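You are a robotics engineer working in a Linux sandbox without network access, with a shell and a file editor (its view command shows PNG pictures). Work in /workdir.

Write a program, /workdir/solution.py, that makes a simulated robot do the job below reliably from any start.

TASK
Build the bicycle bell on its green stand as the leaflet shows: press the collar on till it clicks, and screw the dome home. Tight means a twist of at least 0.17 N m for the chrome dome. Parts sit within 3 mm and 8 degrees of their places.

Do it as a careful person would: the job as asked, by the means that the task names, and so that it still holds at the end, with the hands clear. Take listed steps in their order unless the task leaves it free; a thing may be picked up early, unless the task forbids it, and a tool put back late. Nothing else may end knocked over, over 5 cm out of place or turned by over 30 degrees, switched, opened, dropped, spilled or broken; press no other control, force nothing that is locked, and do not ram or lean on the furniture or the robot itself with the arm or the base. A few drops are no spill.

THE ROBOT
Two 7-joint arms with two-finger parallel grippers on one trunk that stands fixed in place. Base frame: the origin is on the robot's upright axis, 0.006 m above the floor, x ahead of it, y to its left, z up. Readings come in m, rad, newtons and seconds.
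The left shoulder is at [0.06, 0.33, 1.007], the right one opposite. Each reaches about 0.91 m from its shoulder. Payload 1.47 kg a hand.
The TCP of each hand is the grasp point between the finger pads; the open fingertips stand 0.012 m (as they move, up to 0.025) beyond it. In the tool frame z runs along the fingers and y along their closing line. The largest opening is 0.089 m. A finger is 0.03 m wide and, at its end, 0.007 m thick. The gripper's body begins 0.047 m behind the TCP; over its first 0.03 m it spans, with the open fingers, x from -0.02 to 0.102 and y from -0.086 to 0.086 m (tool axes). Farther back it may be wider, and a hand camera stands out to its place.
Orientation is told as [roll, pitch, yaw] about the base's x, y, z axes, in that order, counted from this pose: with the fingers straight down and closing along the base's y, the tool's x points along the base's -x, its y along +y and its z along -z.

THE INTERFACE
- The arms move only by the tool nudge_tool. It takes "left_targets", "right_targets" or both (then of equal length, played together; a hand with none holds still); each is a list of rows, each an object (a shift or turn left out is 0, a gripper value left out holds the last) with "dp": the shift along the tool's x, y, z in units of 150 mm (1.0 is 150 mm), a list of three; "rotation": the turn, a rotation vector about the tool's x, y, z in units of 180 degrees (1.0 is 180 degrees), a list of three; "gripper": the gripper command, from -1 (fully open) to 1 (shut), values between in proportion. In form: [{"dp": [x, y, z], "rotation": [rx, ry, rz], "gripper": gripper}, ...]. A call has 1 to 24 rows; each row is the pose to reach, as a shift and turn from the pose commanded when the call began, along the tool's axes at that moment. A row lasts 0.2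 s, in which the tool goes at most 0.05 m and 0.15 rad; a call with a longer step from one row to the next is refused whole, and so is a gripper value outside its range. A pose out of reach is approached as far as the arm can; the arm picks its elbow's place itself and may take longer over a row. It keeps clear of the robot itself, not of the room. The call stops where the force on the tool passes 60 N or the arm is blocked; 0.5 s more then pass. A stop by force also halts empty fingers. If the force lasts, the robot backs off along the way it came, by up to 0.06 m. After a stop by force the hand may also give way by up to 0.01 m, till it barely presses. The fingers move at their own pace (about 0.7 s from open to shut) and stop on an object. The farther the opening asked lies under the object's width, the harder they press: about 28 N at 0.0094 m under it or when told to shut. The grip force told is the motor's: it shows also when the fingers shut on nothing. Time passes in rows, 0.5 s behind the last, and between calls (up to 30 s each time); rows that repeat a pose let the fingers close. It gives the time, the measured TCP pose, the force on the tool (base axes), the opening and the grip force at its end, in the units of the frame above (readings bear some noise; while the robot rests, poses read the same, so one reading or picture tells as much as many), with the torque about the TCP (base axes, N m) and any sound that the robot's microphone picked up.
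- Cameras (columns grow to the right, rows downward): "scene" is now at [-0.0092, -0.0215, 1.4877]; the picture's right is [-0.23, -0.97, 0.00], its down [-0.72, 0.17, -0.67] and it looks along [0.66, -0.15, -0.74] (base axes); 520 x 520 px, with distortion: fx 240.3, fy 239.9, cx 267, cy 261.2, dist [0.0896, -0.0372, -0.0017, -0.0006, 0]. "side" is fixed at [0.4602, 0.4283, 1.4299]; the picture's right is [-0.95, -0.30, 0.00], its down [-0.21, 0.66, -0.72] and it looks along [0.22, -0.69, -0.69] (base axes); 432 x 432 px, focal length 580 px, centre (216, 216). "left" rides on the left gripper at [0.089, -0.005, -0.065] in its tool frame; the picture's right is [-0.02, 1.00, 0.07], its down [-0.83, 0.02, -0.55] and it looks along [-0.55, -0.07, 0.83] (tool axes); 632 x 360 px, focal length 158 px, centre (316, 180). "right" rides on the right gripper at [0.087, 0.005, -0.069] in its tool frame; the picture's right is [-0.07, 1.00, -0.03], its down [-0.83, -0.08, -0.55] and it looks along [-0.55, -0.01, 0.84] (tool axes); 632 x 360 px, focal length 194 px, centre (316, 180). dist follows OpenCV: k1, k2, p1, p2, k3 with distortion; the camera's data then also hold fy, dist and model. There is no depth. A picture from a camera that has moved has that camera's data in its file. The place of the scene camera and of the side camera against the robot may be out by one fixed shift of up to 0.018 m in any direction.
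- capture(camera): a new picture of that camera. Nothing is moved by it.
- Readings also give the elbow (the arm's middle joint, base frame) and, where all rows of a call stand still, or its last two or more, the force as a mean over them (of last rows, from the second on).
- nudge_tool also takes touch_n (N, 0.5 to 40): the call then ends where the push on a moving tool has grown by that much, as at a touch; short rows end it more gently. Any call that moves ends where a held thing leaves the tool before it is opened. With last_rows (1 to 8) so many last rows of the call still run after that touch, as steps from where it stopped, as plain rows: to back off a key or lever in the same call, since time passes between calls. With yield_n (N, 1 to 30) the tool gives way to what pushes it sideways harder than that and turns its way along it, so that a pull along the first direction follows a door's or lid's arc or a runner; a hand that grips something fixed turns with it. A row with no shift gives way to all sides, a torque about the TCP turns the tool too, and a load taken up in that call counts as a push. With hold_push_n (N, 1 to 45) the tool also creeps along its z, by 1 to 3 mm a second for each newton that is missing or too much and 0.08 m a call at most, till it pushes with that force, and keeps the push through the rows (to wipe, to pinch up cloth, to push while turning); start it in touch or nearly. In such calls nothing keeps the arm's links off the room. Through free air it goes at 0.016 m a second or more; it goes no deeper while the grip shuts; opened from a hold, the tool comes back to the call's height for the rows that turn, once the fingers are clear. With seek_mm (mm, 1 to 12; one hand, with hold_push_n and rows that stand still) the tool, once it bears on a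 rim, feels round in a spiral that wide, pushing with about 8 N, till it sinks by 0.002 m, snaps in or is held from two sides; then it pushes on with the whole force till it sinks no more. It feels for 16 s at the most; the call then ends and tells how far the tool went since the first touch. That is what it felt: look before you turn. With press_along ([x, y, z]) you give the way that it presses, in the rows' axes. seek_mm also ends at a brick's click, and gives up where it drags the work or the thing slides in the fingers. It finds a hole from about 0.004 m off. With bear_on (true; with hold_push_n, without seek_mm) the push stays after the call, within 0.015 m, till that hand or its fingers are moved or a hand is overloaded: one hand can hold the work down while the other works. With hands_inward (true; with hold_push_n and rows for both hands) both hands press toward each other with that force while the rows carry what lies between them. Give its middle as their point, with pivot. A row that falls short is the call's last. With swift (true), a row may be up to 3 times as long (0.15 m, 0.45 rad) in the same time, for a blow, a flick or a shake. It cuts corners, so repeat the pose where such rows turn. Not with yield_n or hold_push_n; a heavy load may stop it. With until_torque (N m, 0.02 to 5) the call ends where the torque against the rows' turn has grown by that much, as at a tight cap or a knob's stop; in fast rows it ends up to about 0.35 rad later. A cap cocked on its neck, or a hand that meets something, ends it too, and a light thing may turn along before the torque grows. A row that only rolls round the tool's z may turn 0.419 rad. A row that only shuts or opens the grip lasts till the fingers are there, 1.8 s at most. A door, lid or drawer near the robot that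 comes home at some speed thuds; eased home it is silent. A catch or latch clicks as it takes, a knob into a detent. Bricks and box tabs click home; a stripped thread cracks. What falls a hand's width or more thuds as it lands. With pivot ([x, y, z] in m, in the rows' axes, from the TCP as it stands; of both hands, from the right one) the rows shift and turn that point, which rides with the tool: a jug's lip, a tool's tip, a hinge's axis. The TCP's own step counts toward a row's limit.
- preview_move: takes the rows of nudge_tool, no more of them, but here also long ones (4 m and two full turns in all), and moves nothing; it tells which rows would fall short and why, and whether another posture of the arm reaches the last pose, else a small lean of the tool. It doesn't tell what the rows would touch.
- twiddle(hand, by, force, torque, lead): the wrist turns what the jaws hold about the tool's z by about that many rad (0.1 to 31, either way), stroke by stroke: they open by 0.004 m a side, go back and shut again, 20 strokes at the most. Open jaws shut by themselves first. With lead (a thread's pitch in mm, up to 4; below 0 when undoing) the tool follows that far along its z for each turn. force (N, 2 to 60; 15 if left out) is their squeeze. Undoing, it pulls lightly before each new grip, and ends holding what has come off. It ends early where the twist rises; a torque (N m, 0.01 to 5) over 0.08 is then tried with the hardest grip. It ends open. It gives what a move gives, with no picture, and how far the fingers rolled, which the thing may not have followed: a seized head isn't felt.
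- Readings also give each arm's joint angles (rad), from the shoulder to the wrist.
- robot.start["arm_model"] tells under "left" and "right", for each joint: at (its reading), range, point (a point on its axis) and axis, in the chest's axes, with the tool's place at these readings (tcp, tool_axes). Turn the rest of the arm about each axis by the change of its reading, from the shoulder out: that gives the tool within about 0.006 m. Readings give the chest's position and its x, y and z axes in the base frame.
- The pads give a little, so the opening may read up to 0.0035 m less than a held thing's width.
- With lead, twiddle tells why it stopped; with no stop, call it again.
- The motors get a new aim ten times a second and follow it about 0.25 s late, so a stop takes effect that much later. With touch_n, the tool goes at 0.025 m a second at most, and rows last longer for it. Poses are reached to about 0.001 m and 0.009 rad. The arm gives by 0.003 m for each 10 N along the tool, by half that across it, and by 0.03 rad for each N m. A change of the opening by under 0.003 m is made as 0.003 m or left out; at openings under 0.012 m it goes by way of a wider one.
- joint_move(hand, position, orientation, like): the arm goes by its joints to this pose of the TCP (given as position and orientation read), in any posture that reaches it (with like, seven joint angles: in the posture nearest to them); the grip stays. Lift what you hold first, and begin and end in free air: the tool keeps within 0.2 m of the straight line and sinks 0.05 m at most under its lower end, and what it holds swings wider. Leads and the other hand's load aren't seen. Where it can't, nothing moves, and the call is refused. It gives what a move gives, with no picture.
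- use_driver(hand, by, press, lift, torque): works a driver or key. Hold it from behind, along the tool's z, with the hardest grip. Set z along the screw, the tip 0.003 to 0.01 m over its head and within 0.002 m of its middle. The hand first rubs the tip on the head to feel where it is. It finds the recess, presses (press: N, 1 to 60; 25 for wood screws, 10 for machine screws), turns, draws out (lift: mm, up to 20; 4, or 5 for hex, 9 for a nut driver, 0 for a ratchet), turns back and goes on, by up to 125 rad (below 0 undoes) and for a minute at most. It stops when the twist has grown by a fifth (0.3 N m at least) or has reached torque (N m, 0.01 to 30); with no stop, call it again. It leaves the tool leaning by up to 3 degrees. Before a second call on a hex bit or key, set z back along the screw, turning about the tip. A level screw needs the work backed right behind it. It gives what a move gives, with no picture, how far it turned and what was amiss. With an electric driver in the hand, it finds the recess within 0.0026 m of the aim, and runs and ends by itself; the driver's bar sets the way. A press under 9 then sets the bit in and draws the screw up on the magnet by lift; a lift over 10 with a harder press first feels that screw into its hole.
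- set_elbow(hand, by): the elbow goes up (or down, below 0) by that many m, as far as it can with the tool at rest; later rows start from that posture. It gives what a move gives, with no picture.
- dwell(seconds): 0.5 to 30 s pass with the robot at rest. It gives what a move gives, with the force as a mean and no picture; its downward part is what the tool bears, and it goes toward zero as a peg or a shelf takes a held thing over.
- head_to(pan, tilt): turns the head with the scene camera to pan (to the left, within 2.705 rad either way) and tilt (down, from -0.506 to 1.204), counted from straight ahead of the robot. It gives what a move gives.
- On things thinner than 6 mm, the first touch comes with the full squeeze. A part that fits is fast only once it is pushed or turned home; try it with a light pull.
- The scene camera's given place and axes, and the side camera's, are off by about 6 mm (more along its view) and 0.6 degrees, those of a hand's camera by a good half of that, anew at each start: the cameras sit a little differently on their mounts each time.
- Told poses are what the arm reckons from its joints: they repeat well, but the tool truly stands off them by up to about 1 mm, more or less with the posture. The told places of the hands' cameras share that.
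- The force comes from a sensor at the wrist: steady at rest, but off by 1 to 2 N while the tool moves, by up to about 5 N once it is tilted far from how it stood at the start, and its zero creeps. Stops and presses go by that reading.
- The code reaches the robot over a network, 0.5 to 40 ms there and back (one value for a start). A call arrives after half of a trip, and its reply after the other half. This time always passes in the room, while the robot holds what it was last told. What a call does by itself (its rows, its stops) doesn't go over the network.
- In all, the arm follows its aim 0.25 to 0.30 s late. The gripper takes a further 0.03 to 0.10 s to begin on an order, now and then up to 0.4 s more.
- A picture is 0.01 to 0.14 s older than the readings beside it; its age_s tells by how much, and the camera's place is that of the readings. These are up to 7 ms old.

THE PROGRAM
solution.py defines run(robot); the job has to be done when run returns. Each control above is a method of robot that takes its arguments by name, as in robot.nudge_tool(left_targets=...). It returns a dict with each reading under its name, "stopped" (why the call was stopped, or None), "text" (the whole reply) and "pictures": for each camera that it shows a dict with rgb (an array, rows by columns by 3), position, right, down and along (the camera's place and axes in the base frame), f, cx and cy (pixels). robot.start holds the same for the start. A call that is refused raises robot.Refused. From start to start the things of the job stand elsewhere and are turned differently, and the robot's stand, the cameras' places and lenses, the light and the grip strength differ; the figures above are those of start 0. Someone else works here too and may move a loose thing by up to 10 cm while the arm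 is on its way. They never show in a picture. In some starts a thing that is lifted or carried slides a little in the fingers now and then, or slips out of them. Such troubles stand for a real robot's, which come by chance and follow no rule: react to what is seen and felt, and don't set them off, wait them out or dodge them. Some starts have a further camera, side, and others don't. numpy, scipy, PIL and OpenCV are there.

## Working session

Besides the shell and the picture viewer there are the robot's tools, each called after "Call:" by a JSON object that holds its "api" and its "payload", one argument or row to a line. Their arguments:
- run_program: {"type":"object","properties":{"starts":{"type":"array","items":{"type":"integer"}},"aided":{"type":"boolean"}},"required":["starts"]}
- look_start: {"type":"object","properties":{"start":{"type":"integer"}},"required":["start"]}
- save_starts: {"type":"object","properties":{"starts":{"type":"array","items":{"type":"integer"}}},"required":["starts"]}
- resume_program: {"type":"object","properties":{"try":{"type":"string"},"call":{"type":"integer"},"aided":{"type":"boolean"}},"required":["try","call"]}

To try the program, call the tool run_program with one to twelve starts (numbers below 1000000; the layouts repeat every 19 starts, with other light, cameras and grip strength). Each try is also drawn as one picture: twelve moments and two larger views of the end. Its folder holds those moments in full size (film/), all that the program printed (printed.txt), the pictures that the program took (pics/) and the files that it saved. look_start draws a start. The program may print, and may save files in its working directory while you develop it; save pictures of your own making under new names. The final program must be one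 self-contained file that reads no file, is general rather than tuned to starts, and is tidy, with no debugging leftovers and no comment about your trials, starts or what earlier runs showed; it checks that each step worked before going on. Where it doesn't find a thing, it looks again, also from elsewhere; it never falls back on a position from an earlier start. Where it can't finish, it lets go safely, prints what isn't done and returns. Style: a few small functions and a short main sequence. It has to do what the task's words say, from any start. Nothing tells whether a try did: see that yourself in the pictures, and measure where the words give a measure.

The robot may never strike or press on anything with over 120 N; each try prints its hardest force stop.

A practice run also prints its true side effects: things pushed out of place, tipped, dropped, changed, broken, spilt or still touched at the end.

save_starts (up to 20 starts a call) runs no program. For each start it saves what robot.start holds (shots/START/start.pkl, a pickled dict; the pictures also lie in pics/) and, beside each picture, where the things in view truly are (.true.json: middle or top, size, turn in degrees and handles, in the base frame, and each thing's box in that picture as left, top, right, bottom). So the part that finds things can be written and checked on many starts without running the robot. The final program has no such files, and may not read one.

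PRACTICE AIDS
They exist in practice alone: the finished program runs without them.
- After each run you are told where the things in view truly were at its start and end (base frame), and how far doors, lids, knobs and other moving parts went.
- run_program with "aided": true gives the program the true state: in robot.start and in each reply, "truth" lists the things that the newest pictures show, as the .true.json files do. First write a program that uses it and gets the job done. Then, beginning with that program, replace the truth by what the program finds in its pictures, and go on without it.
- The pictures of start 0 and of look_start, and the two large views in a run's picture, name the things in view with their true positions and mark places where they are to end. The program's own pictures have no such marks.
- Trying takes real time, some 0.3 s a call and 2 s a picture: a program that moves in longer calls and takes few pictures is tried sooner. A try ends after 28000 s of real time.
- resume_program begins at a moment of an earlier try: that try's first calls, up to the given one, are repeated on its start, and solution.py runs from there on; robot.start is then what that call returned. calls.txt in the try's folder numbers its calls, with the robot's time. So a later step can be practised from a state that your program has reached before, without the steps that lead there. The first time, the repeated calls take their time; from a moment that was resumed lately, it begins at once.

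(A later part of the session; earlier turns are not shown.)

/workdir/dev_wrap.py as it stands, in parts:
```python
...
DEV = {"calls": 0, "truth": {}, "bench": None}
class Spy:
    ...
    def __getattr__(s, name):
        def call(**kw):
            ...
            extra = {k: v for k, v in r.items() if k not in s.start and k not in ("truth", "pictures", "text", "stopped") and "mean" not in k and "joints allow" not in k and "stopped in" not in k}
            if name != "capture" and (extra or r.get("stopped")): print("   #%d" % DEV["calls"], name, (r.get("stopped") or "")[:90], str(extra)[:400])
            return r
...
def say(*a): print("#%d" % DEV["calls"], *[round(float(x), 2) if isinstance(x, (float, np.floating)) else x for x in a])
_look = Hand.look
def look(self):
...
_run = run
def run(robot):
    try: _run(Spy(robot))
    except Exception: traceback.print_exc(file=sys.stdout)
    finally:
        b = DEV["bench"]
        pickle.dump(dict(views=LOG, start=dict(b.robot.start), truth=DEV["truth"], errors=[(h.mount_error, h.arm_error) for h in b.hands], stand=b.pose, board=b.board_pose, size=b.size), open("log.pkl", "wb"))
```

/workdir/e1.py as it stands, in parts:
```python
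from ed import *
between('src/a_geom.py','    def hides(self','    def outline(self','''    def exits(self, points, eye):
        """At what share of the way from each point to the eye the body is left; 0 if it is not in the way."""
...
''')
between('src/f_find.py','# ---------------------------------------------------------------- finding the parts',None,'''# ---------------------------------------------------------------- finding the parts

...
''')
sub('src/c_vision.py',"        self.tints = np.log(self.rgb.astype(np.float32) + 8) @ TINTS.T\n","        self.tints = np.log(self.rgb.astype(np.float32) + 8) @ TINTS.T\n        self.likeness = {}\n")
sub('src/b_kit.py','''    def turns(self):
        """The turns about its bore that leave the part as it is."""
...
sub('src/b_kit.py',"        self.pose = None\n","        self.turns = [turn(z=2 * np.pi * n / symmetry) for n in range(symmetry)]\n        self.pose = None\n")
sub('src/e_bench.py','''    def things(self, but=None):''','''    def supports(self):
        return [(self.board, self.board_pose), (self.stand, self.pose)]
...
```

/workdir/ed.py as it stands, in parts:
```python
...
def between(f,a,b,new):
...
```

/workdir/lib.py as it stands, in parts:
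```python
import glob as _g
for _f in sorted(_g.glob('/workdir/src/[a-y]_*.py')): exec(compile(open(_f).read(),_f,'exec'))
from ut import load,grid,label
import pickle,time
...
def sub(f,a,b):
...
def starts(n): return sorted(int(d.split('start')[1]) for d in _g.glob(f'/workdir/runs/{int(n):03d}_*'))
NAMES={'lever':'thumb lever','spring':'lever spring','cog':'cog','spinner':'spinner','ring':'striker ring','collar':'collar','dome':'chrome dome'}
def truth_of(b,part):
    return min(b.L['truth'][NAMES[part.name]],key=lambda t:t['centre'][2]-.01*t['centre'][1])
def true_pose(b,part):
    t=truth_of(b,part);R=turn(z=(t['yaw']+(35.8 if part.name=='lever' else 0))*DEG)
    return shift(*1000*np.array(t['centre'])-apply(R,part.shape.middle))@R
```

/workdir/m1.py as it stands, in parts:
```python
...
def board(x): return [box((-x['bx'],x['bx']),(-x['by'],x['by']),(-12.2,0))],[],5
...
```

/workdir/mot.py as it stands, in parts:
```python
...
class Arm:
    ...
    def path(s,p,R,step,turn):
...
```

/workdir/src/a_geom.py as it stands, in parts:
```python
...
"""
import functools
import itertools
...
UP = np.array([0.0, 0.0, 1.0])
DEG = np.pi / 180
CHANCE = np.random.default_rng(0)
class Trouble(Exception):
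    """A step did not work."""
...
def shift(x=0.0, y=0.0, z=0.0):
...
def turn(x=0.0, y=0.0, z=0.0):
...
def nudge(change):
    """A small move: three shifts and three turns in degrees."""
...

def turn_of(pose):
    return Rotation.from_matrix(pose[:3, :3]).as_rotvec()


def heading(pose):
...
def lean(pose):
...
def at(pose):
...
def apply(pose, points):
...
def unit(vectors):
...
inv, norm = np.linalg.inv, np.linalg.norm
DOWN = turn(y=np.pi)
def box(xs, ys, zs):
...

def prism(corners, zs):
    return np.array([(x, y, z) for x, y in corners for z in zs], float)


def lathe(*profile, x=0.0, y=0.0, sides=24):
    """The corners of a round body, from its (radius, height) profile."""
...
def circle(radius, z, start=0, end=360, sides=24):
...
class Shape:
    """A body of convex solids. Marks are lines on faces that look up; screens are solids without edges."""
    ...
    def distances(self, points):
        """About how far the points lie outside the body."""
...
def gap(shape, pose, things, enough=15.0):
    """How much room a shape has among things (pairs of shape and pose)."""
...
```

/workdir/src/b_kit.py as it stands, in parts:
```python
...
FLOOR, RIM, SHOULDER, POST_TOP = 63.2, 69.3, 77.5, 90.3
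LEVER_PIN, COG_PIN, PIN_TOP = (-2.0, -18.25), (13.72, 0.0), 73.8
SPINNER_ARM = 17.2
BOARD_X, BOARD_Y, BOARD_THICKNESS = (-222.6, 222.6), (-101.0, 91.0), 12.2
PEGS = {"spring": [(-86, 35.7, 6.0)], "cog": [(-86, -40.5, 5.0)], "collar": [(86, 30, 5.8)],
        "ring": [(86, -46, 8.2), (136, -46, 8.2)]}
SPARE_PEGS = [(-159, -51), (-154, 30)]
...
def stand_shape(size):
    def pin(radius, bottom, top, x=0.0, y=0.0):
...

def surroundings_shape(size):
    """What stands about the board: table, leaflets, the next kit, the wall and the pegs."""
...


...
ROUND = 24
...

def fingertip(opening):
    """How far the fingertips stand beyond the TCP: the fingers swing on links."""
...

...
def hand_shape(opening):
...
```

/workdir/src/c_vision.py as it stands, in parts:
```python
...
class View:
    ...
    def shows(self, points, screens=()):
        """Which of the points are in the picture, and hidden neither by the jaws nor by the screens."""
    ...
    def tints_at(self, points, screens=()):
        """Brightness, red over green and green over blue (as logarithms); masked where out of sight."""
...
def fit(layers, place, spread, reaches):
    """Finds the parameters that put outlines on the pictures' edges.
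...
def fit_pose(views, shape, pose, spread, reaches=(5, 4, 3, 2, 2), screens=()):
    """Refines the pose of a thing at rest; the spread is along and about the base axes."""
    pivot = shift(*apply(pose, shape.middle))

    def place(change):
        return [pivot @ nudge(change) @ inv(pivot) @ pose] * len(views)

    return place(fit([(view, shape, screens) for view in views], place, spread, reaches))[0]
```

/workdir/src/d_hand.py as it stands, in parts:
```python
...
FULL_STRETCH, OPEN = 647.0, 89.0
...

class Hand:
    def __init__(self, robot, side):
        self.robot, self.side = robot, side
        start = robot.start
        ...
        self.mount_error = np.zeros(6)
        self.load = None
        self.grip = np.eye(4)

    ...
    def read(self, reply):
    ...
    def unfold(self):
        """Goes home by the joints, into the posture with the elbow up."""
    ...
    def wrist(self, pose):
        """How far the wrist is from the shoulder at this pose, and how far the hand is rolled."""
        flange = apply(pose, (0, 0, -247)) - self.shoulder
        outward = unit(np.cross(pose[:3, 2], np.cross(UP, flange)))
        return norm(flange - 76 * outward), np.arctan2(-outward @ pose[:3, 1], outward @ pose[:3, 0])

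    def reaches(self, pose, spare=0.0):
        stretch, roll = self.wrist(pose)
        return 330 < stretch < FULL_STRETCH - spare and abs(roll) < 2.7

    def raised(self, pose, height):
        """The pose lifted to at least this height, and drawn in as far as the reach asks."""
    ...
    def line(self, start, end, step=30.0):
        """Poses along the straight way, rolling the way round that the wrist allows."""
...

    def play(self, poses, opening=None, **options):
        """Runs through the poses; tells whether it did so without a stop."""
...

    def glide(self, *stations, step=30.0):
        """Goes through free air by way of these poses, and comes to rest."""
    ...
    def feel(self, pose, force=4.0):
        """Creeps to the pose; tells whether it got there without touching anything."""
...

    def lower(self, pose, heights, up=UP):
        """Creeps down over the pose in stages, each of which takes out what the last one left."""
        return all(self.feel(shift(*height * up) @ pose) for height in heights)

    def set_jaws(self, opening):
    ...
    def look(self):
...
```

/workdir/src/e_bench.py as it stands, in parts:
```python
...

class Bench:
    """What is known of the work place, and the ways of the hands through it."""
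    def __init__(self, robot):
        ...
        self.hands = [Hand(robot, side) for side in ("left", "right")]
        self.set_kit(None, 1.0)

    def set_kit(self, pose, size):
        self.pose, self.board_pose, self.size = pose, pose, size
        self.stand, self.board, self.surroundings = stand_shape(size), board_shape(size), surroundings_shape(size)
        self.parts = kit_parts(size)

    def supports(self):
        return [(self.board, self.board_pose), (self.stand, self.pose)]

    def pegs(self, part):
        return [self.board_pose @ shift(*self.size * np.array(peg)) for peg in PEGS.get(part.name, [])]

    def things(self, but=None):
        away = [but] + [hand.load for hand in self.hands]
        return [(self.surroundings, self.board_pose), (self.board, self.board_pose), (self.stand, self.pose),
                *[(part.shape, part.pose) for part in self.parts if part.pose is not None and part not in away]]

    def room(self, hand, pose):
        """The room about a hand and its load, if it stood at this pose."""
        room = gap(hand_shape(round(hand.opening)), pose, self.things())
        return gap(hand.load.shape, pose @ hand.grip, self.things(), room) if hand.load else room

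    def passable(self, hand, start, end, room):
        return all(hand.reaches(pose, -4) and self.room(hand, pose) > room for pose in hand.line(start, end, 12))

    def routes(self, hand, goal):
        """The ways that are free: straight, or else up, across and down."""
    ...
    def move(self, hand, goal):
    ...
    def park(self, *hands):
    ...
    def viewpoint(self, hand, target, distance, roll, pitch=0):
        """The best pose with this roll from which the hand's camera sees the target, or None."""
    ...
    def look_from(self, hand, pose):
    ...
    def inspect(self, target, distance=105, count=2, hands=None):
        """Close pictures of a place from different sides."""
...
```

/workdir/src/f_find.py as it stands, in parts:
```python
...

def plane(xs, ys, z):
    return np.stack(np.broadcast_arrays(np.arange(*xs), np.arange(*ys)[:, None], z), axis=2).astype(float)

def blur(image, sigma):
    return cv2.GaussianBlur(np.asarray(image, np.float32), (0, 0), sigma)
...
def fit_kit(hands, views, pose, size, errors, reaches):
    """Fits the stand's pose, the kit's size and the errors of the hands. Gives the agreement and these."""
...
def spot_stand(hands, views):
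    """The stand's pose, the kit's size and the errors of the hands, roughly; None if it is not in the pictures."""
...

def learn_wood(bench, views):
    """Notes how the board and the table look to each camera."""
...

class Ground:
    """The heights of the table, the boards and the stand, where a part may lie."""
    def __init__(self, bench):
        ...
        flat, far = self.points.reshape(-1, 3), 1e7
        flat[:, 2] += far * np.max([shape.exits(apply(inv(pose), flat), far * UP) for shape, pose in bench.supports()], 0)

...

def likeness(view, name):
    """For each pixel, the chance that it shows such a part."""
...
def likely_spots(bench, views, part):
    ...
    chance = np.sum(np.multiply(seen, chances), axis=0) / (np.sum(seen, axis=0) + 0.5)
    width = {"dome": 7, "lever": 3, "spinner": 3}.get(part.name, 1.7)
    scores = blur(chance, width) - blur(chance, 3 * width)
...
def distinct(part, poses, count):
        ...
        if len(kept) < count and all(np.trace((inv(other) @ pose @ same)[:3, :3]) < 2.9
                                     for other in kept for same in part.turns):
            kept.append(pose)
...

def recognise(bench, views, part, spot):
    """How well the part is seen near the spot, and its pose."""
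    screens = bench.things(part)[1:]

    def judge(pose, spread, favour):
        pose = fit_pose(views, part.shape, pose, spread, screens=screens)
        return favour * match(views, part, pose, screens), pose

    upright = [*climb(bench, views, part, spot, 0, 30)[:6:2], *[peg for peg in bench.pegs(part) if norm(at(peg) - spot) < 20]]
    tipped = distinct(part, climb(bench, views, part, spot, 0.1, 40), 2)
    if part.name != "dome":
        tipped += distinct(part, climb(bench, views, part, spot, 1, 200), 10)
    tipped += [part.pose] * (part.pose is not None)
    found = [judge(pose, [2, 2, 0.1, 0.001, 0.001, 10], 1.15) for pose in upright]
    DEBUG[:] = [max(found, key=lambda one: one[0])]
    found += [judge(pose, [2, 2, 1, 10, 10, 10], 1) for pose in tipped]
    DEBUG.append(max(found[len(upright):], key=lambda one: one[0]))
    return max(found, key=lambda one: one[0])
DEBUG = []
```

```bash
cd /workdir && cat > e2.py <<'E'
from ed import *
sub('src/d_hand.py',"""        outward = unit(np.cross(pose[:3, 2], np.cross(UP, flange)))
""","""        forearm = flange - 300 * UP
        outward = unit(forearm - (forearm @ pose[:3, 2]) * pose[:3, 2])
""")
sub('src/d_hand.py',"330 < stretch","290 < stretch")
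sub('src/d_hand.py',"        self.load = None\n","        self.wood = self.load = None\n")
between('src/d_hand.py','    def play(self','    def glide(self','''    def targets(self, origin, poses, **grip):
        return {self.side + "_targets": [{"dp": list(at(step) / 150), "rotation": list(turn_of(step) / np.pi), **grip}
                                         for step in inv(origin) @ poses]}

    def can_follow(self, *stations):
        """Asks the robot whether the arm would get through these poses."""
        legs = [self.line(start, end, 50) for start, end in zip((self.pose, *stations), stations)]
        stride = 1 + sum(map(len, legs)) // (24 - len(legs))
        poses = [pose for leg in legs for pose in leg[::-stride][::-1]]
        return "fall short" not in self.robot.preview_move(**self.targets(self.pose, poses))["text"]

    def play(self, poses, opening=None, **options):
        """Runs through the poses; tells whether it did so without a stop."""
        grip = {} if opening is None else {"gripper": float(np.clip(1 - 2 * opening / OPEN, -1, 1))}
        origin = self.pose
        for first in range(0, len(poses), 24):
            batch = poses[first:first + 24]
            self.read(self.robot.nudge_tool(**self.targets(origin, batch, **grip), **options))
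            origin = batch[-1]
            if self.reply["stopped"] or norm(at(self.pose) - at(origin)) > 15:
                return False
        return True

''')
sub('src/d_hand.py','''    def lower(self, pose, heights, up=UP):
        """Creeps down over the pose in stages, each of which takes out what the last one left."""
        return all(self.feel(shift(*height * up) @ pose) for height in heights)
''','''    def lower(self, pose, heights):
        """Creeps down to a touch in stages, each of which takes out what the last one left. Gives the height."""
        for height in heights:
            if not self.feel(above(pose, height)):
                break
        return at(self.pose)[2] - at(pose)[2]
''')
sub('src/d_hand.py','''

class Hand:''','''

def above(pose, height):
    """A tool pose raised within the plane of its pads."""
    return shift(*height * unit(UP - pose[2, 1] * pose[:3, 1])) @ pose


class Hand:''')
sub('src/a_geom.py','''def turn_of(pose):''','''def about(point, move):
    return shift(*point) @ move @ shift(*-point)


def turn_of(pose):''')
sub('src/c_vision.py',"""    pivot = shift(*apply(pose, shape.middle))

    def place(change):
        return [pivot @ nudge(change) @ inv(pivot) @ pose] * len(views)
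""","""    def place(change):
        return [about(apply(pose, shape.middle), nudge(change)) @ pose] * len(views)
""")
between('src/b_kit.py','def surroundings_shape','def fingertip','''def boards_shape(size, next_edge):
    """The kit's board and the one to its left."""
    heights = (-size * BOARD_THICKNESS, 0)
    return Shape([box(*size * np.array([BOARD_X, BOARD_Y]), heights), box((-400, next_edge), (-114, 106), heights)],
                 step=2.5)


def surroundings_shape(size, next_edge):
    """What stands about the board: the table, the next kit's parts, the wall, the leaflets and the pegs."""
    table, back = -BOARD_THICKNESS * size, 106
    slope = [(back, table), (back + 150, table + 280), (400, table + 280), (400, table)]
    pegs = [lathe((4.6, 0), (4.6, z), (2, z + 3.5), x=x, y=y, sides=8) for group in PEGS.values() for x, y, z in group]
    pegs += [lathe((3, 0), (3, 9), x=x, y=y, sides=8) for x, y in SPARE_PEGS]
    return Shape([box((-900, 600), (-145, 400), (-200, table)), box((-900, next_edge - 25), (-110, 150), (0, 26)),
                  box((-900, -480), (-110, 150), (0, 130)), box((560, 600), (-600, 400), (0, 600)),
                  np.array([(x, y, z) for x in (-900, 340) for y, z in slope]),
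                  *[size * peg for peg in pegs]], step=20)


class Part:
    """A loose part. A hold is (frame, width): the jaws close along the frame's y, on its origin.

    The first of the holds is the one for fitting; entry is how far over its seat the part meets its pin.
    Twins are the moves that leave the part looking as it did.
    """

    def __init__(self, name, size, solids, bore, holds, seat, entry, symmetry=ROUND, reversible=False):
        self.name, self.symmetry, self.entry = name, symmetry, size * entry
        self.shape = Shape(solids, [circle(*bore)] if bore else [], size=size, step=3 if name == "dome" else 1.2)
        self.holds = [(shift(*size * np.array(point)) @ frame, size * width) for point, frame, width in holds]
        self.seat = shift(*size * np.array(seat[:3])) @ turn(z=seat[3] * DEG)
        self.twins = [turn(z=2 * np.pi * n / symmetry) @ about(self.shape.middle, turn(x=over))
                      for over in (0, np.pi)[:1 + reversible] for n in range(symmetry)]
        cloud = CHANCE.uniform(self.shape.sparse.min(0), self.shape.sparse.max(0), (1500, 3))
        self.flesh = cloud[self.shape.distances(cloud) < 0][:100]
        self.pose = None
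        self.fitted = False

    def middle(self):
        return apply(self.pose, self.shape.middle)


def kit_parts(size):
    """The parts in the leaflet's order."""
    across, along, flat = np.eye(4), turn(z=np.pi / 2), turn(x=np.pi / 2)
    sector = apply(turn(z=10.9 * DEG), prism([(3, -2.8), (3, 2.8), (20.2, 4.2), (20.2, -4.2)], (0, 2)))
    lever = [lathe((3.62, 0), (3.62, 7.2), sides=16), box((-30.6, -3.6), (-4, 4), (0, 2)),
             box((-32.75, -30.6), (-7.7, 7.7), (0, 21)), sector]
    ends = (-SPINNER_ARM, SPINNER_ARM)
    spinner = [lathe((4.76, 0), (4.76, 11.6), sides=16), np.vstack([lathe((6, 11.6), (6, BAR), x=x) for x in ends]),
               *[lathe((1.97, BAR), (1.97, 20.4), (1.4, 21), x=x, sides=12) for x in ends]]
    crown = [(29.5 * np.cos(a) ** 0.89, 7.35 + 15.4 * np.sin(a) ** 0.89) for a in np.linspace(0, 1.4, 7)]
    return [
        Part("lever", size, lever, (2.6, 7.2),
             [*[((-31.7, y, z), along, 2.15) for y, z in ((0, 10), (-3.5, 16.5), (3.5, 16.5))],
              ((-31.7, 0, 16), across, 15.4), ((0, 0, 4.5), across, 7.3), ((0, 0, 3.6), flat, 7.2)],
             (*LEVER_PIN, FLOOR, 35.8), PIN_TOP - FLOOR, symmetry=1),
        Part("spring", size, [lathe((5.65, 0), (5.65, 8.1))], (4.3, 8.1), [((0, 0, 6.4), across, 11.4)],
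             (*LEVER_PIN, FLOOR + 2, 103), PIN_TOP - FLOOR - 2, reversible=True),
        Part("cog", size, [lathe((8.75, 4), (8.75, 9.5)), lathe((4, 0), (4, 10.2), sides=16)], (2.2, 10.2),
             [((0, 0, 8.5), across, 18)], (*COG_PIN, FLOOR, 12), PIN_TOP - FLOOR),
        Part("spinner", size, spinner, (3.52, BAR),
             [((0, 0, 13), across, 12), ((0, 0, 13), along, 46.4), ((0, 0, 5), along, 9.5),
              ((SPINNER_ARM, 0, 16.3), flat, 9.4)], (0, 0, FLOOR, 0), POST_TOP - FLOOR, symmetry=2),
        *[Part("ring", size, [lathe((6.55, 0), (6.55, 4.1))], (2.8, 4.1), [((0, 0, 2.7), across, 13.4)],
               (x, 0, FLOOR + BAR, 0), 6.5, reversible=True) for x in ends],
        Part("collar", size, [lathe((6.05, 0), (6.05, COLLAR))], (3.1, COLLAR), [((0, 0, 6.3), across, 12)],
             (0, 0, FLOOR + BAR, 0), POST_TOP - FLOOR - BAR, reversible=True),
        Part("dome", size, [lathe((29.5, 0), *crown, sides=36)], None, [((0, 0, 3.8), across, 59)],
             (0, 0, RIM + 1, 98), POST_TOP - RIM - 1)]


''')
sub('src/b_kit.py',"SPINNER_ARM = 17.2\n","SPINNER_ARM, BAR, COLLAR = 17.2, 14.5, 7.6\nROUND = 24\n")
between('src/e_bench.py','    def set_kit','    def room','''    def set_kit(self, pose, size):
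        self.pose, self.board_pose, self.size = pose, pose, size
        self.stand, self.parts = stand_shape(size), kit_parts(size)
        self.set_next_edge(-250)

    def set_next_edge(self, edge):
        self.boards, self.surroundings = boards_shape(self.size, edge), surroundings_shape(self.size, edge)
        self.ground = Ground(self)

    def seat(self, part):
        """Where the part belongs; the rings' pins turn with the spinner."""
        spinner = self.parts[3]
        if part.name == "ring" and spinner.fitted:
            return spinner.pose @ inv(spinner.seat) @ part.seat
        return self.pose @ part.seat

    def pegs(self, part):
        return [self.board_pose @ shift(*self.size * np.array(peg)) for peg in PEGS.get(part.name, [])]

    def things(self, but=None):
        away = [but] + [hand.load for hand in self.hands]
        return [(self.surroundings, self.board_pose), (self.boards, self.board_pose), (self.stand, self.pose),
                *[(part.shape, part.pose) for part in self.parts if part.pose is not None and part not in away]]

''')
sub('src/e_bench.py',"self.set_kit(None, 1.0)","self.set_kit(np.eye(4), 1.0)")
s=open('src/f_find.py').read()
i=s.index('class Ground');j=s.index('def likeness');G=s[i:j].replace('bench.supports()','bench.things()[1:3]');s=s[:i]+s[j:]
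i=s.index('def plane');j=s.index('def blur');P=s[i:j];s=s[:i]+s[j:]
open('src/f_find.py','w').write(s)
sub('src/e_bench.py','class Bench:',G+'class Bench:')
sub('src/a_geom.py','def prism(',P+'def prism(')
sub('src/f_find.py','part.turns','part.twins')
sub('src/f_find.py',"    width = {\"dome\": 7,","    chance[points[..., 2] > at(bench.pose)[2] + 10] *= 0.15\n    width = {\"dome\": 7,")
sub('src/f_find.py','''def learn_wood(''','''def find_stand(bench):
    """Looks over the table from on high, from new places until the stand shows."""
    for ahead, sideways in ((620, (1, 0.3)), (560, (1.4, 0.6)), (500, (1, 0.4))):
        views = []
        for hand in bench.hands:
            for share in sideways:
                hand.glide(shift(ahead, share * hand.shoulder[1], 1060) @ turn(y=-35 * DEG) @ turn(z=np.pi) @ DOWN)
                views.append(hand.look())
            hand.glide(hand.home)
        if found := spot_stand(bench.hands, views):
            return fit_kit(bench.hands, views, *found, (2,))[1:], views
    raise Trouble("the green stand is not to be seen")


def measure_kit(bench):
    """Looks at the stand from all round, which also tells how the cameras sit on the hands."""
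    for _ in range(3):
        (pose, size, errors), overview = find_stand(bench)
        bench.set_kit(pose, size)
        sights = [(hand, bench.viewpoint(hand, apply(pose, (0, 0, RIM + 10)), distance, roll, pitch))
                  for hand in bench.hands
                  for roll, distance, pitch in ((-2.3, 190, 0), (-1.5, 110, -20), (-0.7, 190, 20), (0, 115, 0),
                                                (0.7, 190, -20), (1.5, 130, 15), (2.3, 115, -10))]
        views = [bench.look_from(hand, sight) for hand, sight in sights if sight is not None]
        agreement, pose, size, _ = fit_kit(bench.hands, views, pose, size, errors, (8, 6, 5, 4, 3, 2, 2, 2))
        say('kit', agreement, at(pose), at(pose) - at(bench.pose), size, len(views), _)  #dev
        if agreement > 0.55:
            bench.set_kit(pose, size)
            return learn_wood(bench, overview + views)
        bench.park(*bench.hands)
    raise Trouble("the stand cannot be measured")


def learn_wood(''')
between('src/f_find.py','def recognise',None,'''def recognise(bench, views, part, spot):
    """How well the part is seen near the spot, and its pose."""
    screens = bench.things(part)[1:]

    def judge(pose, spread, favour):
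        pose = fit_pose(views, part.shape, pose, spread, screens=screens)
        return favour * match(views, part, pose, screens), pose

    upright = [peg for peg in bench.pegs(part) if norm(at(peg) - spot) < 20]
    upright += list(climb(bench, views, part, spot, 0, 30)[:6:2])
    tipped = distinct(part, climb(bench, views, part, spot, 0.1, 40), 2)
    if part.name != "dome":
        tipped += distinct(part, climb(bench, views, part, spot, 1, 200), 10)
    if part.pose is not None:
        tipped.append(part.pose)
    found = [judge(pose, [2, 2, 0.1, 0.001, 0.001, 10], 1.15) for pose in upright]
    found += [judge(pose, [2, 2, 1, 10, 10, 10], 1) for pose in tipped]
    return max(found, key=lambda one: one[0])


def next_edge(bench, views):
    """Where the neighbouring board ends, to the left of the kit."""
    local = plane((-330, bench.size * BOARD_X[0] - 10, 1), (-70, 70, 4), 0)
    unlike = [abs(view.tints_at(apply(bench.board_pose, local)) - view.hand.wood[0]).sum(2) for view in views]
    profile = np.ma.median(np.ma.vstack(unlike), axis=0).filled(0)
    return local[0, 2 + np.argmax(profile[4:] - profile[:-4]), 0]


def survey(bench, distance=220):
    """Looks over the bench for the parts whose places are not known."""
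    views = [view for x in (210, 0, -190) for view in bench.inspect(apply(bench.board_pose, (x, -20, 0)), distance)]
    bench.set_next_edge(next_edge(bench, views[-2:]))
    say('edge', next_edge(bench, views[-2:]))  #dev
    for part in sorted((part for part in bench.parts if part.pose is None), key=lambda part: -part.shape.radius):
        found = [(0.22, None)]
        for rank, spot in enumerate(likely_spots(bench, views, part)):
            square = spot + box((-8, 8), (-8, 8), (0,))
            clear = [view for view in views if view.shows(square, [(bench.stand, bench.pose)]).all()]
            if clear and found[-1][0] < 0.45:
                quality, pose = recognise(bench, clear, part, spot)
                found.append((quality * 0.8 ** rank, pose))
        part.pose = max(found, key=lambda one: one[0])[1]
        say('survey', part.name, np.array([one[0] for one in found[1:]]), check(part))  #dev


def track_stand(bench, views):
    """Keeps up with the stand, which is loose, and with what is fitted on it."""
    screens = bench.things()[3:] + [(hand.load.shape, hand.pose @ hand.grip) for hand in bench.hands if hand.load]
    pose = fit_pose(views, bench.stand, bench.pose, [1, 1, 0.01, 0.001, 0.001, 1], (4, 3, 2, 2), screens)
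    agreement = np.mean([view.agreement(bench.stand, pose, screens) for view in views])
    say(' stand', agreement, at(pose)[:2] - at(bench.pose)[:2], heading(inv(bench.pose) @ pose) / DEG)  #dev
    if agreement < 0.3:
        raise Trouble("the stand has been moved")
    for part in bench.parts:
        if part.fitted:
            part.pose = pose @ inv(bench.pose) @ part.pose
    bench.pose = pose


def locate(bench, part):
    """Takes a close look at a loose part; if it is not where it was, searches the bench."""
    for distance in (220, 180, 270, 200):
        if part.pose is None:
            survey(bench, distance)
        if part.pose is not None:
            quality, pose = recognise(bench, bench.inspect(part.middle(), count=3), part, part.middle())
            part.pose = pose if quality > 0.25 else None
            say('locate', part.name, quality, check(part))  #dev
        if part.pose is not None:
            return
    raise Trouble(f"the {part.name} is not to be seen")
''')
E
python3 e2.py
cat > src/g_grasp.py <<'E'


# ---------------------------------------------------------------- planning a grasp

@dataclasses.dataclass
class Plan:
    """The hand takes a part at the pick pose and lets it go at the put pose: on its seat, or else on the board."""
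    hand: Hand
    pick: np.ndarray
    opening: float
    width: float
    grip: np.ndarray
    put: np.ndarray
    fits: bool


def by_cost(choices):
    return [choice[1:] for choice in sorted(choices, key=lambda choice: choice[0])]


def hand_room(things, pose, opening):
    """The room about a hand at this pose and on its way down to it."""
    room = 4.0
    for height in (0, 4, 10, 20):
        if room > 0:
            room = gap(hand_shape(round(opening)), above(pose, height), things, room)
    return room


def pick_room(bench, part, pose, width):
    """The room about a hand that takes the part at this pose, and the opening to come with."""
    room = gap(hand_shape(round(width)), pose, bench.things(part), 4)
    if room < 0.4:
        return room, width
    return max((min(room, hand_room(bench.things(), pose, width + spare)), width + spare) for spare in (5, 8, 12, 18))


def tool_on(frame, width, offset, tilt):
    """The pose of a tool with its fingertips on a hold, set off along the pads and tilted camera side up."""
    return frame @ DOWN @ turn(y=tilt) @ shift(offset, 0, 2 - fingertip(width))


def fitting_grips(bench, hand, part):
    """The best grips (with cost, width and the tool's pose) in which the hand can bring the part onto its seat."""
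    things, seat, choices, found = bench.things(part), bench.seat(part), [], []
    for (rank, (frame, width)), twin, flip, offset, tilt in itertools.product(
            enumerate(part.holds[:2 if part.name == "spinner" else 1]), part.twins[:max(1, part.symmetry // 2)],
            (0, np.pi), (0, -5, 5), (0, -6, 6, -12, 12)):
        grip = inv(tool_on(frame @ turn(z=flip), width, offset, tilt * DEG))
        put = seat @ twin @ inv(grip)
        sweep = [about(at(seat), turn(z=-share * STROKE)) @ put for share in ((0, 0.5, 1) if part.name == "dome" else (0,))]
        if hand.reaches(above(put, part.entry + 8), 2) and all(hand.reaches(pose, 3) for pose in sweep):
            choices.append((2 * rank + 0.1 * abs(offset) + 0.4 * abs(tilt), width, grip, sweep))
    for cost, width, grip, sweep in sorted(choices, key=lambda choice: choice[0]):
        if len(found) > 1 and cost > sorted(one[0] for one in found)[1]:
            break
        room = min(hand_room(things, pose, width + spare) for pose in sweep for spare in (0, RELEASE))
        if room > 0.3:
            found.append((cost + 1 / room - 0.25, width, grip, sweep[0]))
    return sorted(found, key=lambda one: one[0])[:2]


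def direct_plans(bench, part):
    """The plans that take the part straight to its seat, the best first."""
    plans = []
    for hand in bench.hands:
        for (cost, width, grip, put), twin in itertools.product(fitting_grips(bench, hand, part), part.twins):
            pick = part.pose @ twin @ inv(grip)
            if lean(pick) < 32 * DEG and hand.reaches(pick, 4) and hand.reaches(above(pick, 30), 2):
                room, opening = pick_room(bench, part, pick, width)
                if room > 0.4:
                    cost += 2 / room + 0.2 * abs(hand.wrist(pick)[1] - hand.wrist(put)[1])
                    plans.append((cost, Plan(hand, pick, opening, width, grip, put, True)))
    return [plan for plan, in by_cost(plans)]


def free_spots(bench, part, hands):
    """Places on the board that these hands reach from above, the roomiest first."""
    things, choices = bench.things(part), []
    for x, y in itertools.product(range(-190, 191, 20), (-84, -72, -55, -35, -10, 15)):
        point = apply(bench.board_pose, (bench.size * x, bench.size * y, 0))
        ring = np.vstack([point + circle(radius, 4) for radius in range(4, 50, 4)])
        taken = np.any([shape.distances(apply(inv(pose), ring)) < 3 for shape, pose in things], axis=0)
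        room = norm(ring - point, axis=1)[taken].min(initial=50)
        if any(hand.reaches(shift(*point + 50 * UP) @ turn(z=np.pi) @ DOWN, 25) for hand in hands) and room > 14:
            choices.append((0.4 * max(0, -55 - y) + 0.04 * abs(x) - room, point))
    return [point for point, in by_cost(choices)]


def resting_puts(bench, hand, part, grip, width, tilt, spots):
    """The poses at which a tool with this tilt can set the part down on one of the spots."""
    things, tool = bench.things(part), DOWN @ turn(y=tilt)
    skin = apply(tool @ grip, part.shape.sparse)
    tool = shift(*-apply(tool @ grip, part.shape.middle)[:2], -skin[:, 2].min()) @ tool
    fingers = hand_shape(round(width)).sparse
    if apply(tool, fingers[fingers[:, 2] > -10])[:, 2].min() < 0.5:
        return
    feet = part.shape.sparse[skin[:, 2] < skin[:, 2].min() + 2]
    poses = [(rank, shift(*spot) @ turn(z=heading(bench.board_pose) + yaw * DEG) @ tool)
             for rank, spot in enumerate(spots) for yaw in range(0, 360, 15)]
    for pose, in by_cost((rank + 4 * abs(hand.wrist(pose)[1]), pose) for rank, pose in poses
                         if hand.reaches(pose, 6) and hand.reaches(above(pose, 40), 2)):
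        under = bench.ground.under(apply(pose @ grip, feet)[:, None] + box((-5, 5), (-5, 5), (0,)))
        if (np.ptp(under) < 1 and hand_room(things, pose, width + RELEASE + 3) > 0.4
                and gap(hand_shape(round(width + 30)), above(pose, 6), things) > 5
                and gap(part.shape, pose @ grip, things[:1] + things[2:]) > 8):
            yield pose


def loose_grasps(bench, part):
    """All ways to take the part as it lies: (cost, hand, tool pose, tilt, width, grip)."""
    for (frame, width), twin, flip in itertools.product(part.holds, part.twins, (0, np.pi)[:1 + (part.symmetry < ROUND)]):
        pose = part.pose @ twin
        hold = pose @ frame @ turn(z=flip)
        slope = np.arcsin(hold[2, 1].clip(-1, 1))
        level = shift(*at(hold)) @ turn(z=np.arctan2(-hold[0, 1], hold[1, 1]))
        if abs(slope) > 38 * DEG:
            continue
        if width < 20:
            pose = level @ turn(x=-slope) @ inv(level) @ pose
        else:
            level = level @ turn(x=slope)
        for hand, tilt, offset in itertools.product(bench.hands, range(-36, 73, 12), (0, -3, 3, -6, 6, -9, 9)):
            tool = tool_on(level, width, offset, tilt * DEG)
            if hand.reaches(tool, 4) and hand.reaches(above(tool, 30), 2):
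                cost = (tilt / 30) ** 2 + (offset / 8) ** 2 + 6 * abs(slope) + 0.3 * abs(hand.wrist(tool)[1])
                yield cost, hand, tool, tilt * DEG, width, inv(tool) @ pose


def interim_plans(bench, part):
    """Plans that set the part down where it is easier to take: upright, or else nearer to that, or else as it lies."""
    fitters = [hand for hand in bench.hands if fitting_grips(bench, hand, part)]
    spots, choices = free_spots(bench, part, fitters), []
    for cost, hand, pick, tilt, width, grip in loose_grasps(bench, part):
        upright = np.arctan2(grip[0, 2], -grip[2, 2])
        goals = [(60, tilt)]
        if abs(grip[1, 2]) < 0.5:
            goals += [(0, upright), (30, upright - np.pi / 2), (30, upright + np.pi / 2)]
        choices += [(cost + extra + (goal / 0.7) ** 2 + (hand not in fitters), hand, pick, width, grip, goal)
                    for extra, goal in goals if -40 * DEG < goal < 96 * DEG]
    for hand, pick, width, grip, goal in by_cost(choices):
        if gap(hand_shape(round(width + 2)), np.eye(4), [(part.shape, grip)]) > 0.3:
            room, opening = pick_room(bench, part, pick, width)
            if room > 0.8:
                for put in itertools.islice(resting_puts(bench, hand, part, grip, width, goal, spots), 3):
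                    yield Plan(hand, pick, opening, width, grip, put, False)


def choose_plan(bench, part):
    """The best plan that the arm can carry out."""
    for plan in itertools.islice(itertools.chain(direct_plans(bench, part)[:8], interim_plans(bench, part)), 60):
        hand, height = plan.hand, at(bench.pose)[2] + 130
        if hand.can_follow(hand.raised(plan.pick, height), plan.pick, hand.raised(plan.pick, height),
                           hand.raised(plan.put, height), plan.put):
            say('plan', part.name, hand.side, 'FIT' if plan.fits else 'interim', 'w', plan.width, plan.opening, 'lean', lean(plan.pick) / DEG, lean(plan.put) / DEG, 'ends', lean(plan.put @ plan.grip) / DEG, 'at', at(inv(bench.pose) @ plan.put @ plan.grip), 'yaw', heading(inv(bench.pose) @ plan.put) / DEG, 'grip', at(plan.grip), 'room', pick_room(bench, part, plan.pick, plan.width)[0])  #dev
            return plan
    raise Trouble(f"the {part.name} cannot be taken where it lies")
E
cat > src/h_build.py <<'E'


# ---------------------------------------------------------------- handling the parts

def pick_up(bench, part, plan):
    """Takes the part, after a last look from just over it."""
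    hand = plan.hand
    hand.set_jaws(max(plan.opening, 30))
    bench.move(hand, above(plan.pick, 30))
    view, screens = hand.look(), bench.things(part)[1:]
    pose = fit_pose([view], part.shape, part.pose, [2, 2, 0.01, 0.001, 0.001, 3], screens=screens)
    say(' hover', match([view], part, pose, screens), at(pose) - at(part.pose))  #dev
    if match([view], part, pose, screens) < 0.15 or norm(at(pose) - at(part.pose)) > 2.5:
        raise Trouble(f"the {part.name} has been moved")
    hand.set_jaws(plan.opening)
    hand.glide(above(plan.pick, 16), step=8)
    if hand.lower(plan.pick, (10, 6, 3, 0)) > 2:
        raise Trouble(f"the fingers did not get down to the {part.name}")
    hand.set_jaws(0)
    hand.load, hand.grip = part, inv(hand.pose) @ plan.pick @ plan.grip
    hand.grip[1, 3] = plan.grip[1, 3]
    say(' closed', hand.opening, plan.width, at(inv(plan.pick) @ hand.pose), hand.force)  #dev
    hand.look()  #dev
    hand.glide(above(hand.pose, 30), step=5)
    say(' lifted', hand.opening)  #dev
    hand.look()  #dev
    if hand.opening < 0.5 * plan.width:
        raise Trouble(f"the {part.name} did not come along")


def check_grip(hand, view):
    """Sees how the part sits between the pads."""
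    part = hand.load

    def place(change):
        return [view.tool @ about(fingertip(hand.opening) * UP, nudge(change)) @ hand.grip]

    change = fit([(view, part.shape, ())], place, [0.5, 0.3, 0.5, 0.5, 2, 0.5], (4, 3, 2, 2))
    say(' in hand', change, match([view], part, place(change)[0], ()))  #dev
    hand.grip = inv(view.tool) @ place(change)[0]


def release(hand, spare=RELEASE):
    hand.load.pose, hand.load = hand.pose @ hand.grip, None
    hand.set_jaws(hand.opening + spare)
    hand.look()  #dev
    hand.glide(above(hand.pose, 25), step=6)


def set_down(bench, hand, put):
    bench.move(hand, above(put, 15))
    hand.look()  #dev
    height = hand.lower(put, (6, 2, -0.5))
    say(' set down', height, hand.force)  #dev
    release(hand, RELEASE + 3)


def insert(bench, hand, put):
    """Lines the held part up with its pin and slides it down."""
    part = hand.load
    relative = inv(bench.seat(part)) @ put
    bench.move(hand, above(put, part.entry + 8))
    hand.glide(above(put, part.entry + 4), step=8)
    view = hand.look()
    track_stand(bench, [view])
    check_grip(hand, view)
    goal = bench.seat(part) @ relative
    goal = shift(*at(bench.seat(part)) - at(goal @ hand.grip)) @ goal
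    height = hand.lower(goal, (part.entry + 3, part.entry + 1, *np.arange(part.entry - 3, 1, -5), -1))
    say(' lowered', height, at(hand.pose) - at(goal), hand.force)  #dev
    hand.look()  #dev
    return goal


def misfit(bench, part):
    """How far the part is from its seat, in millimetres and in degrees."""
    error = inv(bench.seat(part)) @ part.pose
    return norm(at(error)), max(lean(error), abs(heading(error)) * (part.symmetry < ROUND)) / DEG


def review(bench, hand, part):
    """Looks at the bell, notes how its parts sit, and tells whether this one is on its seat."""
    views = bench.inspect(apply(bench.seat(part), part.shape.middle), count=3, hands=[hand])
    track_stand(bench, views)
    for other in (bench.parts[0], bench.parts[3]):
        if other.fitted:
            other.pose = fit_pose(views, other.shape, other.pose, [0.3, 0.3, 0.01, 0.001, 0.001, 5], screens=bench.things(other)[2:])
            say('  ', other.name, at(inv(bench.seat(other)) @ other.pose), heading(inv(bench.seat(other)) @ other.pose) / DEG)  #dev
    screens = bench.things(part)[2:]
    poses = [fit_pose(views, part.shape, bench.seat(part) @ shift(z=height), [1, 1, 1, 2, 2, 6], screens=screens)
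             for height in np.arange(0, part.entry + 2, 3)]
    qualities = [match(views, part, pose, screens) for pose in poses]
    part.pose = poses[np.argmax(qualities)]
    distance, angle = misfit(bench, part)
    say('review', part.name, np.array(qualities), at(inv(bench.seat(part)) @ part.pose), angle, check(part))  #dev
    return max(qualities) > 0.2 and distance < 2.5 and angle < 6


def press_collar(bench, hand, put):
    """Presses on the collar with the fingertips, on both sides of the post, until it clicks."""
    collar, opening = bench.parts[6], 5.2 * bench.size + 2.6
    goal = put.copy()
    goal[:3, 3] = apply(bench.seat(collar), (0, 0, COLLAR * bench.size)) - fingertip(opening) * put[:3, 2]
    bench.move(hand, above(goal, 20))
    hand.set_jaws(opening)
    track_stand(bench, [hand.look()])
    height = hand.lower(goal, (14, 10, 7, 4, -1))
    say(' touch', height, hand.opening)  #dev
    for force in range(5, 46, 5):
        hand.play([hand.pose] * 8, hand.opening, hold_push_n=force, yield_n=2)
        if clicked := "snap" in hand.reply.get("heard", ""):
            break
    say(' pressed', force, clicked, at(hand.pose) - at(goal))  #dev
    hand.play([hand.pose] * 10, hand.opening, hold_push_n=1, yield_n=1.5)
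    hand.set_jaws(17)
    hand.glide(above(hand.pose, 20), step=6)
    return clicked


def screw_dome(bench, hand, start):
    """Turns the dome down stroke by stroke, then tightens it by the twist felt at the wrist."""
    axis, width = at(bench.pose), hand.opening
    for _ in range(24):
        sunk = shift(z=at(hand.pose)[2] - at(start)[2])
        free = hand.play([shift(z=-1.5) @ sunk @ about(axis, turn(z=-angle)) @ start
                          for angle in np.linspace(0, STROKE, 14)[1:]], until_torque=0.07)
        sunk = shift(z=at(hand.pose)[2] - at(start)[2])
        say(' stroke', at(sunk)[2], hand.force, hand.torque[2] * 1000, heading(hand.pose @ inv(start)) / DEG)  #dev
        hand.set_jaws(width + 8)
        hand.glide(above(sunk @ start, 1.5))
        hand.feel(sunk @ start)
        slack = hand.torque[2]
        hand.set_jaws(0)
        if not free:
            break
    twist = 0
    for _ in range(20):
        hand.play([about(axis, turn(z=-np.clip((TIGHT + 0.015 - twist) / 0.012, 1, 5) * DEG)) @ hand.pose] * 3)
        twist = hand.torque[2] - slack
        say(' twist', twist * 1000, hand.force, heading(hand.pose @ inv(start)) / DEG)  #dev
        if twist > TIGHT:
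            return True
    return False


def fit_part(bench, part):
    """One go at a part: it either ends fitted or lies better for the next go."""
    locate(bench, part)
    plan = choose_plan(bench, part)
    pick_up(bench, part, plan)
    if not plan.fits:
        return set_down(bench, plan.hand, plan.put)
    goal = insert(bench, plan.hand, plan.put)
    fast = part.name != "dome" or screw_dome(bench, plan.hand, goal)
    release(plan.hand)
    fast = fast and (part.name != "collar" or press_collar(bench, plan.hand, goal))
    part.fitted = review(bench, plan.hand, part) and fast


def recover(bench):
    for hand in bench.hands:
        if hand.load:
            hand.load.pose, hand.load = None, None
        if at(hand.pose)[2] < at(bench.pose)[2] + 130:
            hand.glide(above(hand.pose, 25), step=6)


def run(robot):
    bench = Bench(robot)
    for hand in bench.hands:
        hand.unfold()
    measure_kit(bench)
    for part in bench.parts:
        for _ in range(5):
            try:
                fit_part(bench, part)
            except Trouble as trouble:
                print("TROUBLE", trouble)
                recover(bench)
            if part.fitted:
                break
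        else:
            print("NOT DONE", part.name)
            break
    bench.park(*bench.hands)
E
python3 - <<'E'
import sys; sys.path.insert(0,'/workdir')
from ed import *
sub('/workdir/src/a_geom.py',"import functools","import dataclasses\nimport functools")
sub('/workdir/src/g_grasp.py',"@dataclasses.dataclass","RELEASE, STROKE, TIGHT = 5.0, np.pi / 2, 0.23\n\n\n@dataclasses.dataclass")
sub('/workdir/dev_wrap.py',"_look = Hand.look",'''NAMES={'lever':'thumb lever','spring':'lever spring','cog':'cog','spinner':'spinner','ring':'striker ring','collar':'collar','dome':'chrome dome'}
def check(part):
    if part.pose is None: return "none"
    s = "%s lean %.0f" % (apply(inv(DEV["bench"].board_pose), at(part.pose)).round(1), lean(part.pose) / DEG)
    T = DEV["truth"].get(NAMES[part.name])
    if not T: return s
    t = min(T, key=lambda t: norm(1000 * np.array(t["centre"]) - part.middle()))
    return s + " | true d %s tilt %s" % ((1000 * np.array(t["centre"]) - part.middle()).round(1), t["tilt"])
_look = Hand.look''')
sub('/workdir/dev_wrap.py','if name != "capture" and (extra','if name != "capture" and "every row" not in r["text"] and (extra')
sub('/workdir/dev_wrap.py','    finally:\n','    finally:\n        sys.stdout = out; text = buf.getvalue(); open("full.txt", "w").write(text)\n        print("\\n".join(l[:200] for l in text.splitlines() if any(w in l for w in ("TROUBLE", "NOT DONE", "Error", "Not done", "interim")))[-600:])\n')
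sub('/workdir/dev_wrap.py','    try: _run(Spy(robot))','    import io; out = sys.stdout; sys.stdout = buf = io.StringIO()\n    try: _run(Spy(robot))')
sub('/workdir/lib.py',"from ut import","def say(*a): print(*[round(float(x), 2) if isinstance(x, (float, np.floating)) else x for x in a])\ndef check(p): return ''\nfrom ut import")
E
cat > t8.py <<'E'
from lib import *
import sys
for s in [int(a) for a in sys.argv[1:]]:
    b,V=views(15,s);S=[v for v in V if 'survey' in v.tag];learn_wood(b,V[:18]);e=next_edge(b,S[-2:]);b.set_next_edge(e);print('start',s,'edge',e,b.size)
    it=iter([S[0:2],S[2:4],S[4:6]]);b.inspect=lambda *a:next(it)
    survey(b)
    for h in b.hands: h.can_follow=lambda *a:True
    for p in b.parts:
        t=time.time()
        try: pl=choose_plan(b,p)
        except Trouble as e: print(e);pl=None
        if pl and not pl.fits:
            p.pose=pl.put@pl.grip
            try: pl=choose_plan(b,p)
            except Trouble as e: print(e)
        print('   t %.1f'%(time.time()-t))
        p.pose=b.seat(p);p.fitted=True
E
time python3 t8.py 1 17
```

```text
start 1 edge -282.0 0.9715372762689006
edge -282.0
survey dome [0.45] 
survey lever [0.59] 
survey spinner [0.7] 
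survey cog [0.59] 
survey collar [0.54] 
survey spring [0.62] 
survey ring [0.6] 
survey ring [0.65] 
plan lever right interim w 2.09 7.09 lean 168.0 101.64 ends 0.0 at [190.25 -71.59   0.  ] yaw 75.0 grip [-18.02  30.8   28.19] room 1.32
plan lever right interim w 2.09 20.09 lean 180.0 180.0 ends 0.0 at [170.88  15.98   0.  ] yaw 105.0 grip [-3.4  30.8  37.65] room 4
   t 1.2
the spring cannot be taken where it lies
   t 13.5
plan cog left interim w 17.49 22.49 lean 180.0 180.0 ends 0.0 at [-184.59   -9.72    0.  ] yaw 75.0 grip [ 0.   -0.   30.46] room 2.43
plan cog left interim w 17.49 35.49 lean 180.0 180.0 ends 0.0 at [-184.59   -9.72    0.  ] yaw 75.0 grip [-0.    0.   30.46] room 4
   t 5.4
plan spinner right interim w 11.66 16.66 lean 180.0 180.0 ends 0.0 at [165.16  14.57   0.  ] yaw 105.0 grip [-0.    0.   34.74] room 1.73
plan spinner right interim w 11.66 29.66 lean 180.0 180.0 ends 0.0 at [165.16  14.57   0.  ] yaw 105.0 grip [ 0.    0.   34.74] room 4
   t 1.6
plan ring right interim w 13.02 31.02 lean 180.0 180.0 ends 0.0 at [165.16  14.57   0.  ] yaw 105.0 grip [ 0.    0.   24.77] room 1.23
the ring cannot be taken where it lies
   t 22.9
plan ring right interim w 13.02 31.02 lean 180.0 180.0 ends 0.0 at [165.16  14.57   0.  ] yaw 105.0 grip [ 0.    0.   24.77] room 1.57
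the ring cannot be taken where it lies
   t 23.2
plan collar right interim w 11.66 16.66 lean 180.0 180.0 ends 0.0 at [145.73  14.57   0.  ] yaw 105.0 grip [-0.   -0.   28.23] room 1.21
plan collar right interim w 11.66 29.66 lean 180.0 180.0 ends 0.0 at [145.73  14.57   0.  ] yaw 105.0 grip [ 0.    0.   28.23] room 4
   t 7.0
plan dome right interim w 57.32 62.32 lean 180.0 180.0 ends 0.0 at [145.73  14.57   0.  ] yaw 105.0 grip [-0.    0.   22.26] room 1.24
plan dome right interim w 57.32 75.32 lean 180.0 180.0 ends 0.0 at [145.73  14.57   0.  ] yaw 105.0 grip [ 0.    0.   22.26] room 1.63
   t 5.4
start 17 edge -260.0 0.9363944061165216
edge -260.0
survey dome [0.32 0.09 0.09 0.06] 
survey lever [0.59] 
survey spinner [0.52] 
survey cog [0.56] 
survey collar [0.55] 
survey spring [0.49] 
survey ring [0.59] 
survey ring [0.55] 
plan lever left interim w 2.01 20.01 lean 180.0 180.0 ends 0.0 at [-173.06  -12.3     0.  ] yaw 60.0 grip [-3.28 29.68 37.07] room 4
plan lever left interim w 2.01 20.01 lean 180.0 180.0 ends 0.0 at [-173.06  -12.3     0.  ] yaw 60.0 grip [-3.28 29.68 37.07] room 4
   t 1.2
plan spring right interim w 10.67 28.67 lean 180.0 180.0 ends 0.0 at [140.46  14.05   0.  ] yaw 105.0 grip [ 0.    0.   28.07] room 0.86
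plan spring right interim w 10.67 28.67 lean 180.0 180.0 ends 0.0 at [140.46  14.05   0.  ] yaw 105.0 grip [ 0.    0.   28.07] room 3.98
   t 11.0
plan cog right interim w 16.86 34.86 lean 180.0 180.0 ends 0.0 at [140.46  14.05   0.  ] yaw 105.0 grip [-0.    0.   30.16] room 2.04
plan cog right interim w 16.86 34.86 lean 180.0 180.0 ends 0.0 at [140.46  14.05   0.  ] yaw 105.0 grip [ 0.    0.   30.16] room 4
   t 6.4
plan spinner left interim w 43.45 61.45 lean 143.99 179.56 ends 90.0 at [-173.     -0.85    5.65] yaw 60.0 grip [ 3.17 -0.   20.61] room 1.23
plan spinner right interim w 43.45 61.45 lean 180.0 90.0 ends 0.0 at [-46.82 -78.66   0.  ] yaw 75.0 grip [-18.17   0.    20.71] room 3.6
   t 3.2
plan ring right interim w 12.55 30.55 lean 180.0 180.0 ends 0.0 at [140.46  14.05   0.  ] yaw 105.0 grip [-0.    0.   24.66] room 1.89
the ring cannot be taken where it lies
   t 29.9
plan ring right interim w 12.55 30.55 lean 180.0 180.0 ends 0.0 at [140.46  14.05   0.  ] yaw 105.0 grip [ 0.    0.   24.66] room 1.62
the ring cannot be taken where it lies
   t 26.9
plan collar right interim w 11.24 16.24 lean 180.0 180.0 ends 0.0 at [140.46  14.05   0.  ] yaw 105.0 grip [-3.  0. 28.] room 1.88
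plan collar right interim w 11.24 29.24 lean 180.0 180.0 ends 0.0 at [140.46  14.05   0.  ] yaw 105.0 grip [ 0.  0. 28.] room 3.91
   t 9.4
plan dome right interim w 55.25 73.25 lean 167.74 173.54 ends 0.0 at [140.46  14.05   0.  ] yaw 105.0 grip [-6.4   0.   22.49] room 2.42
plan dome right interim w 55.25 73.25 lean 180.0 180.0 ends 0.0 at [140.46  14.05   0.  ] yaw 105.0 grip [ 0.    0.   22.51] room 1.51
   t 7.1
real	3m19.290s
user	6m4.698s
sys	0m1.031s
```

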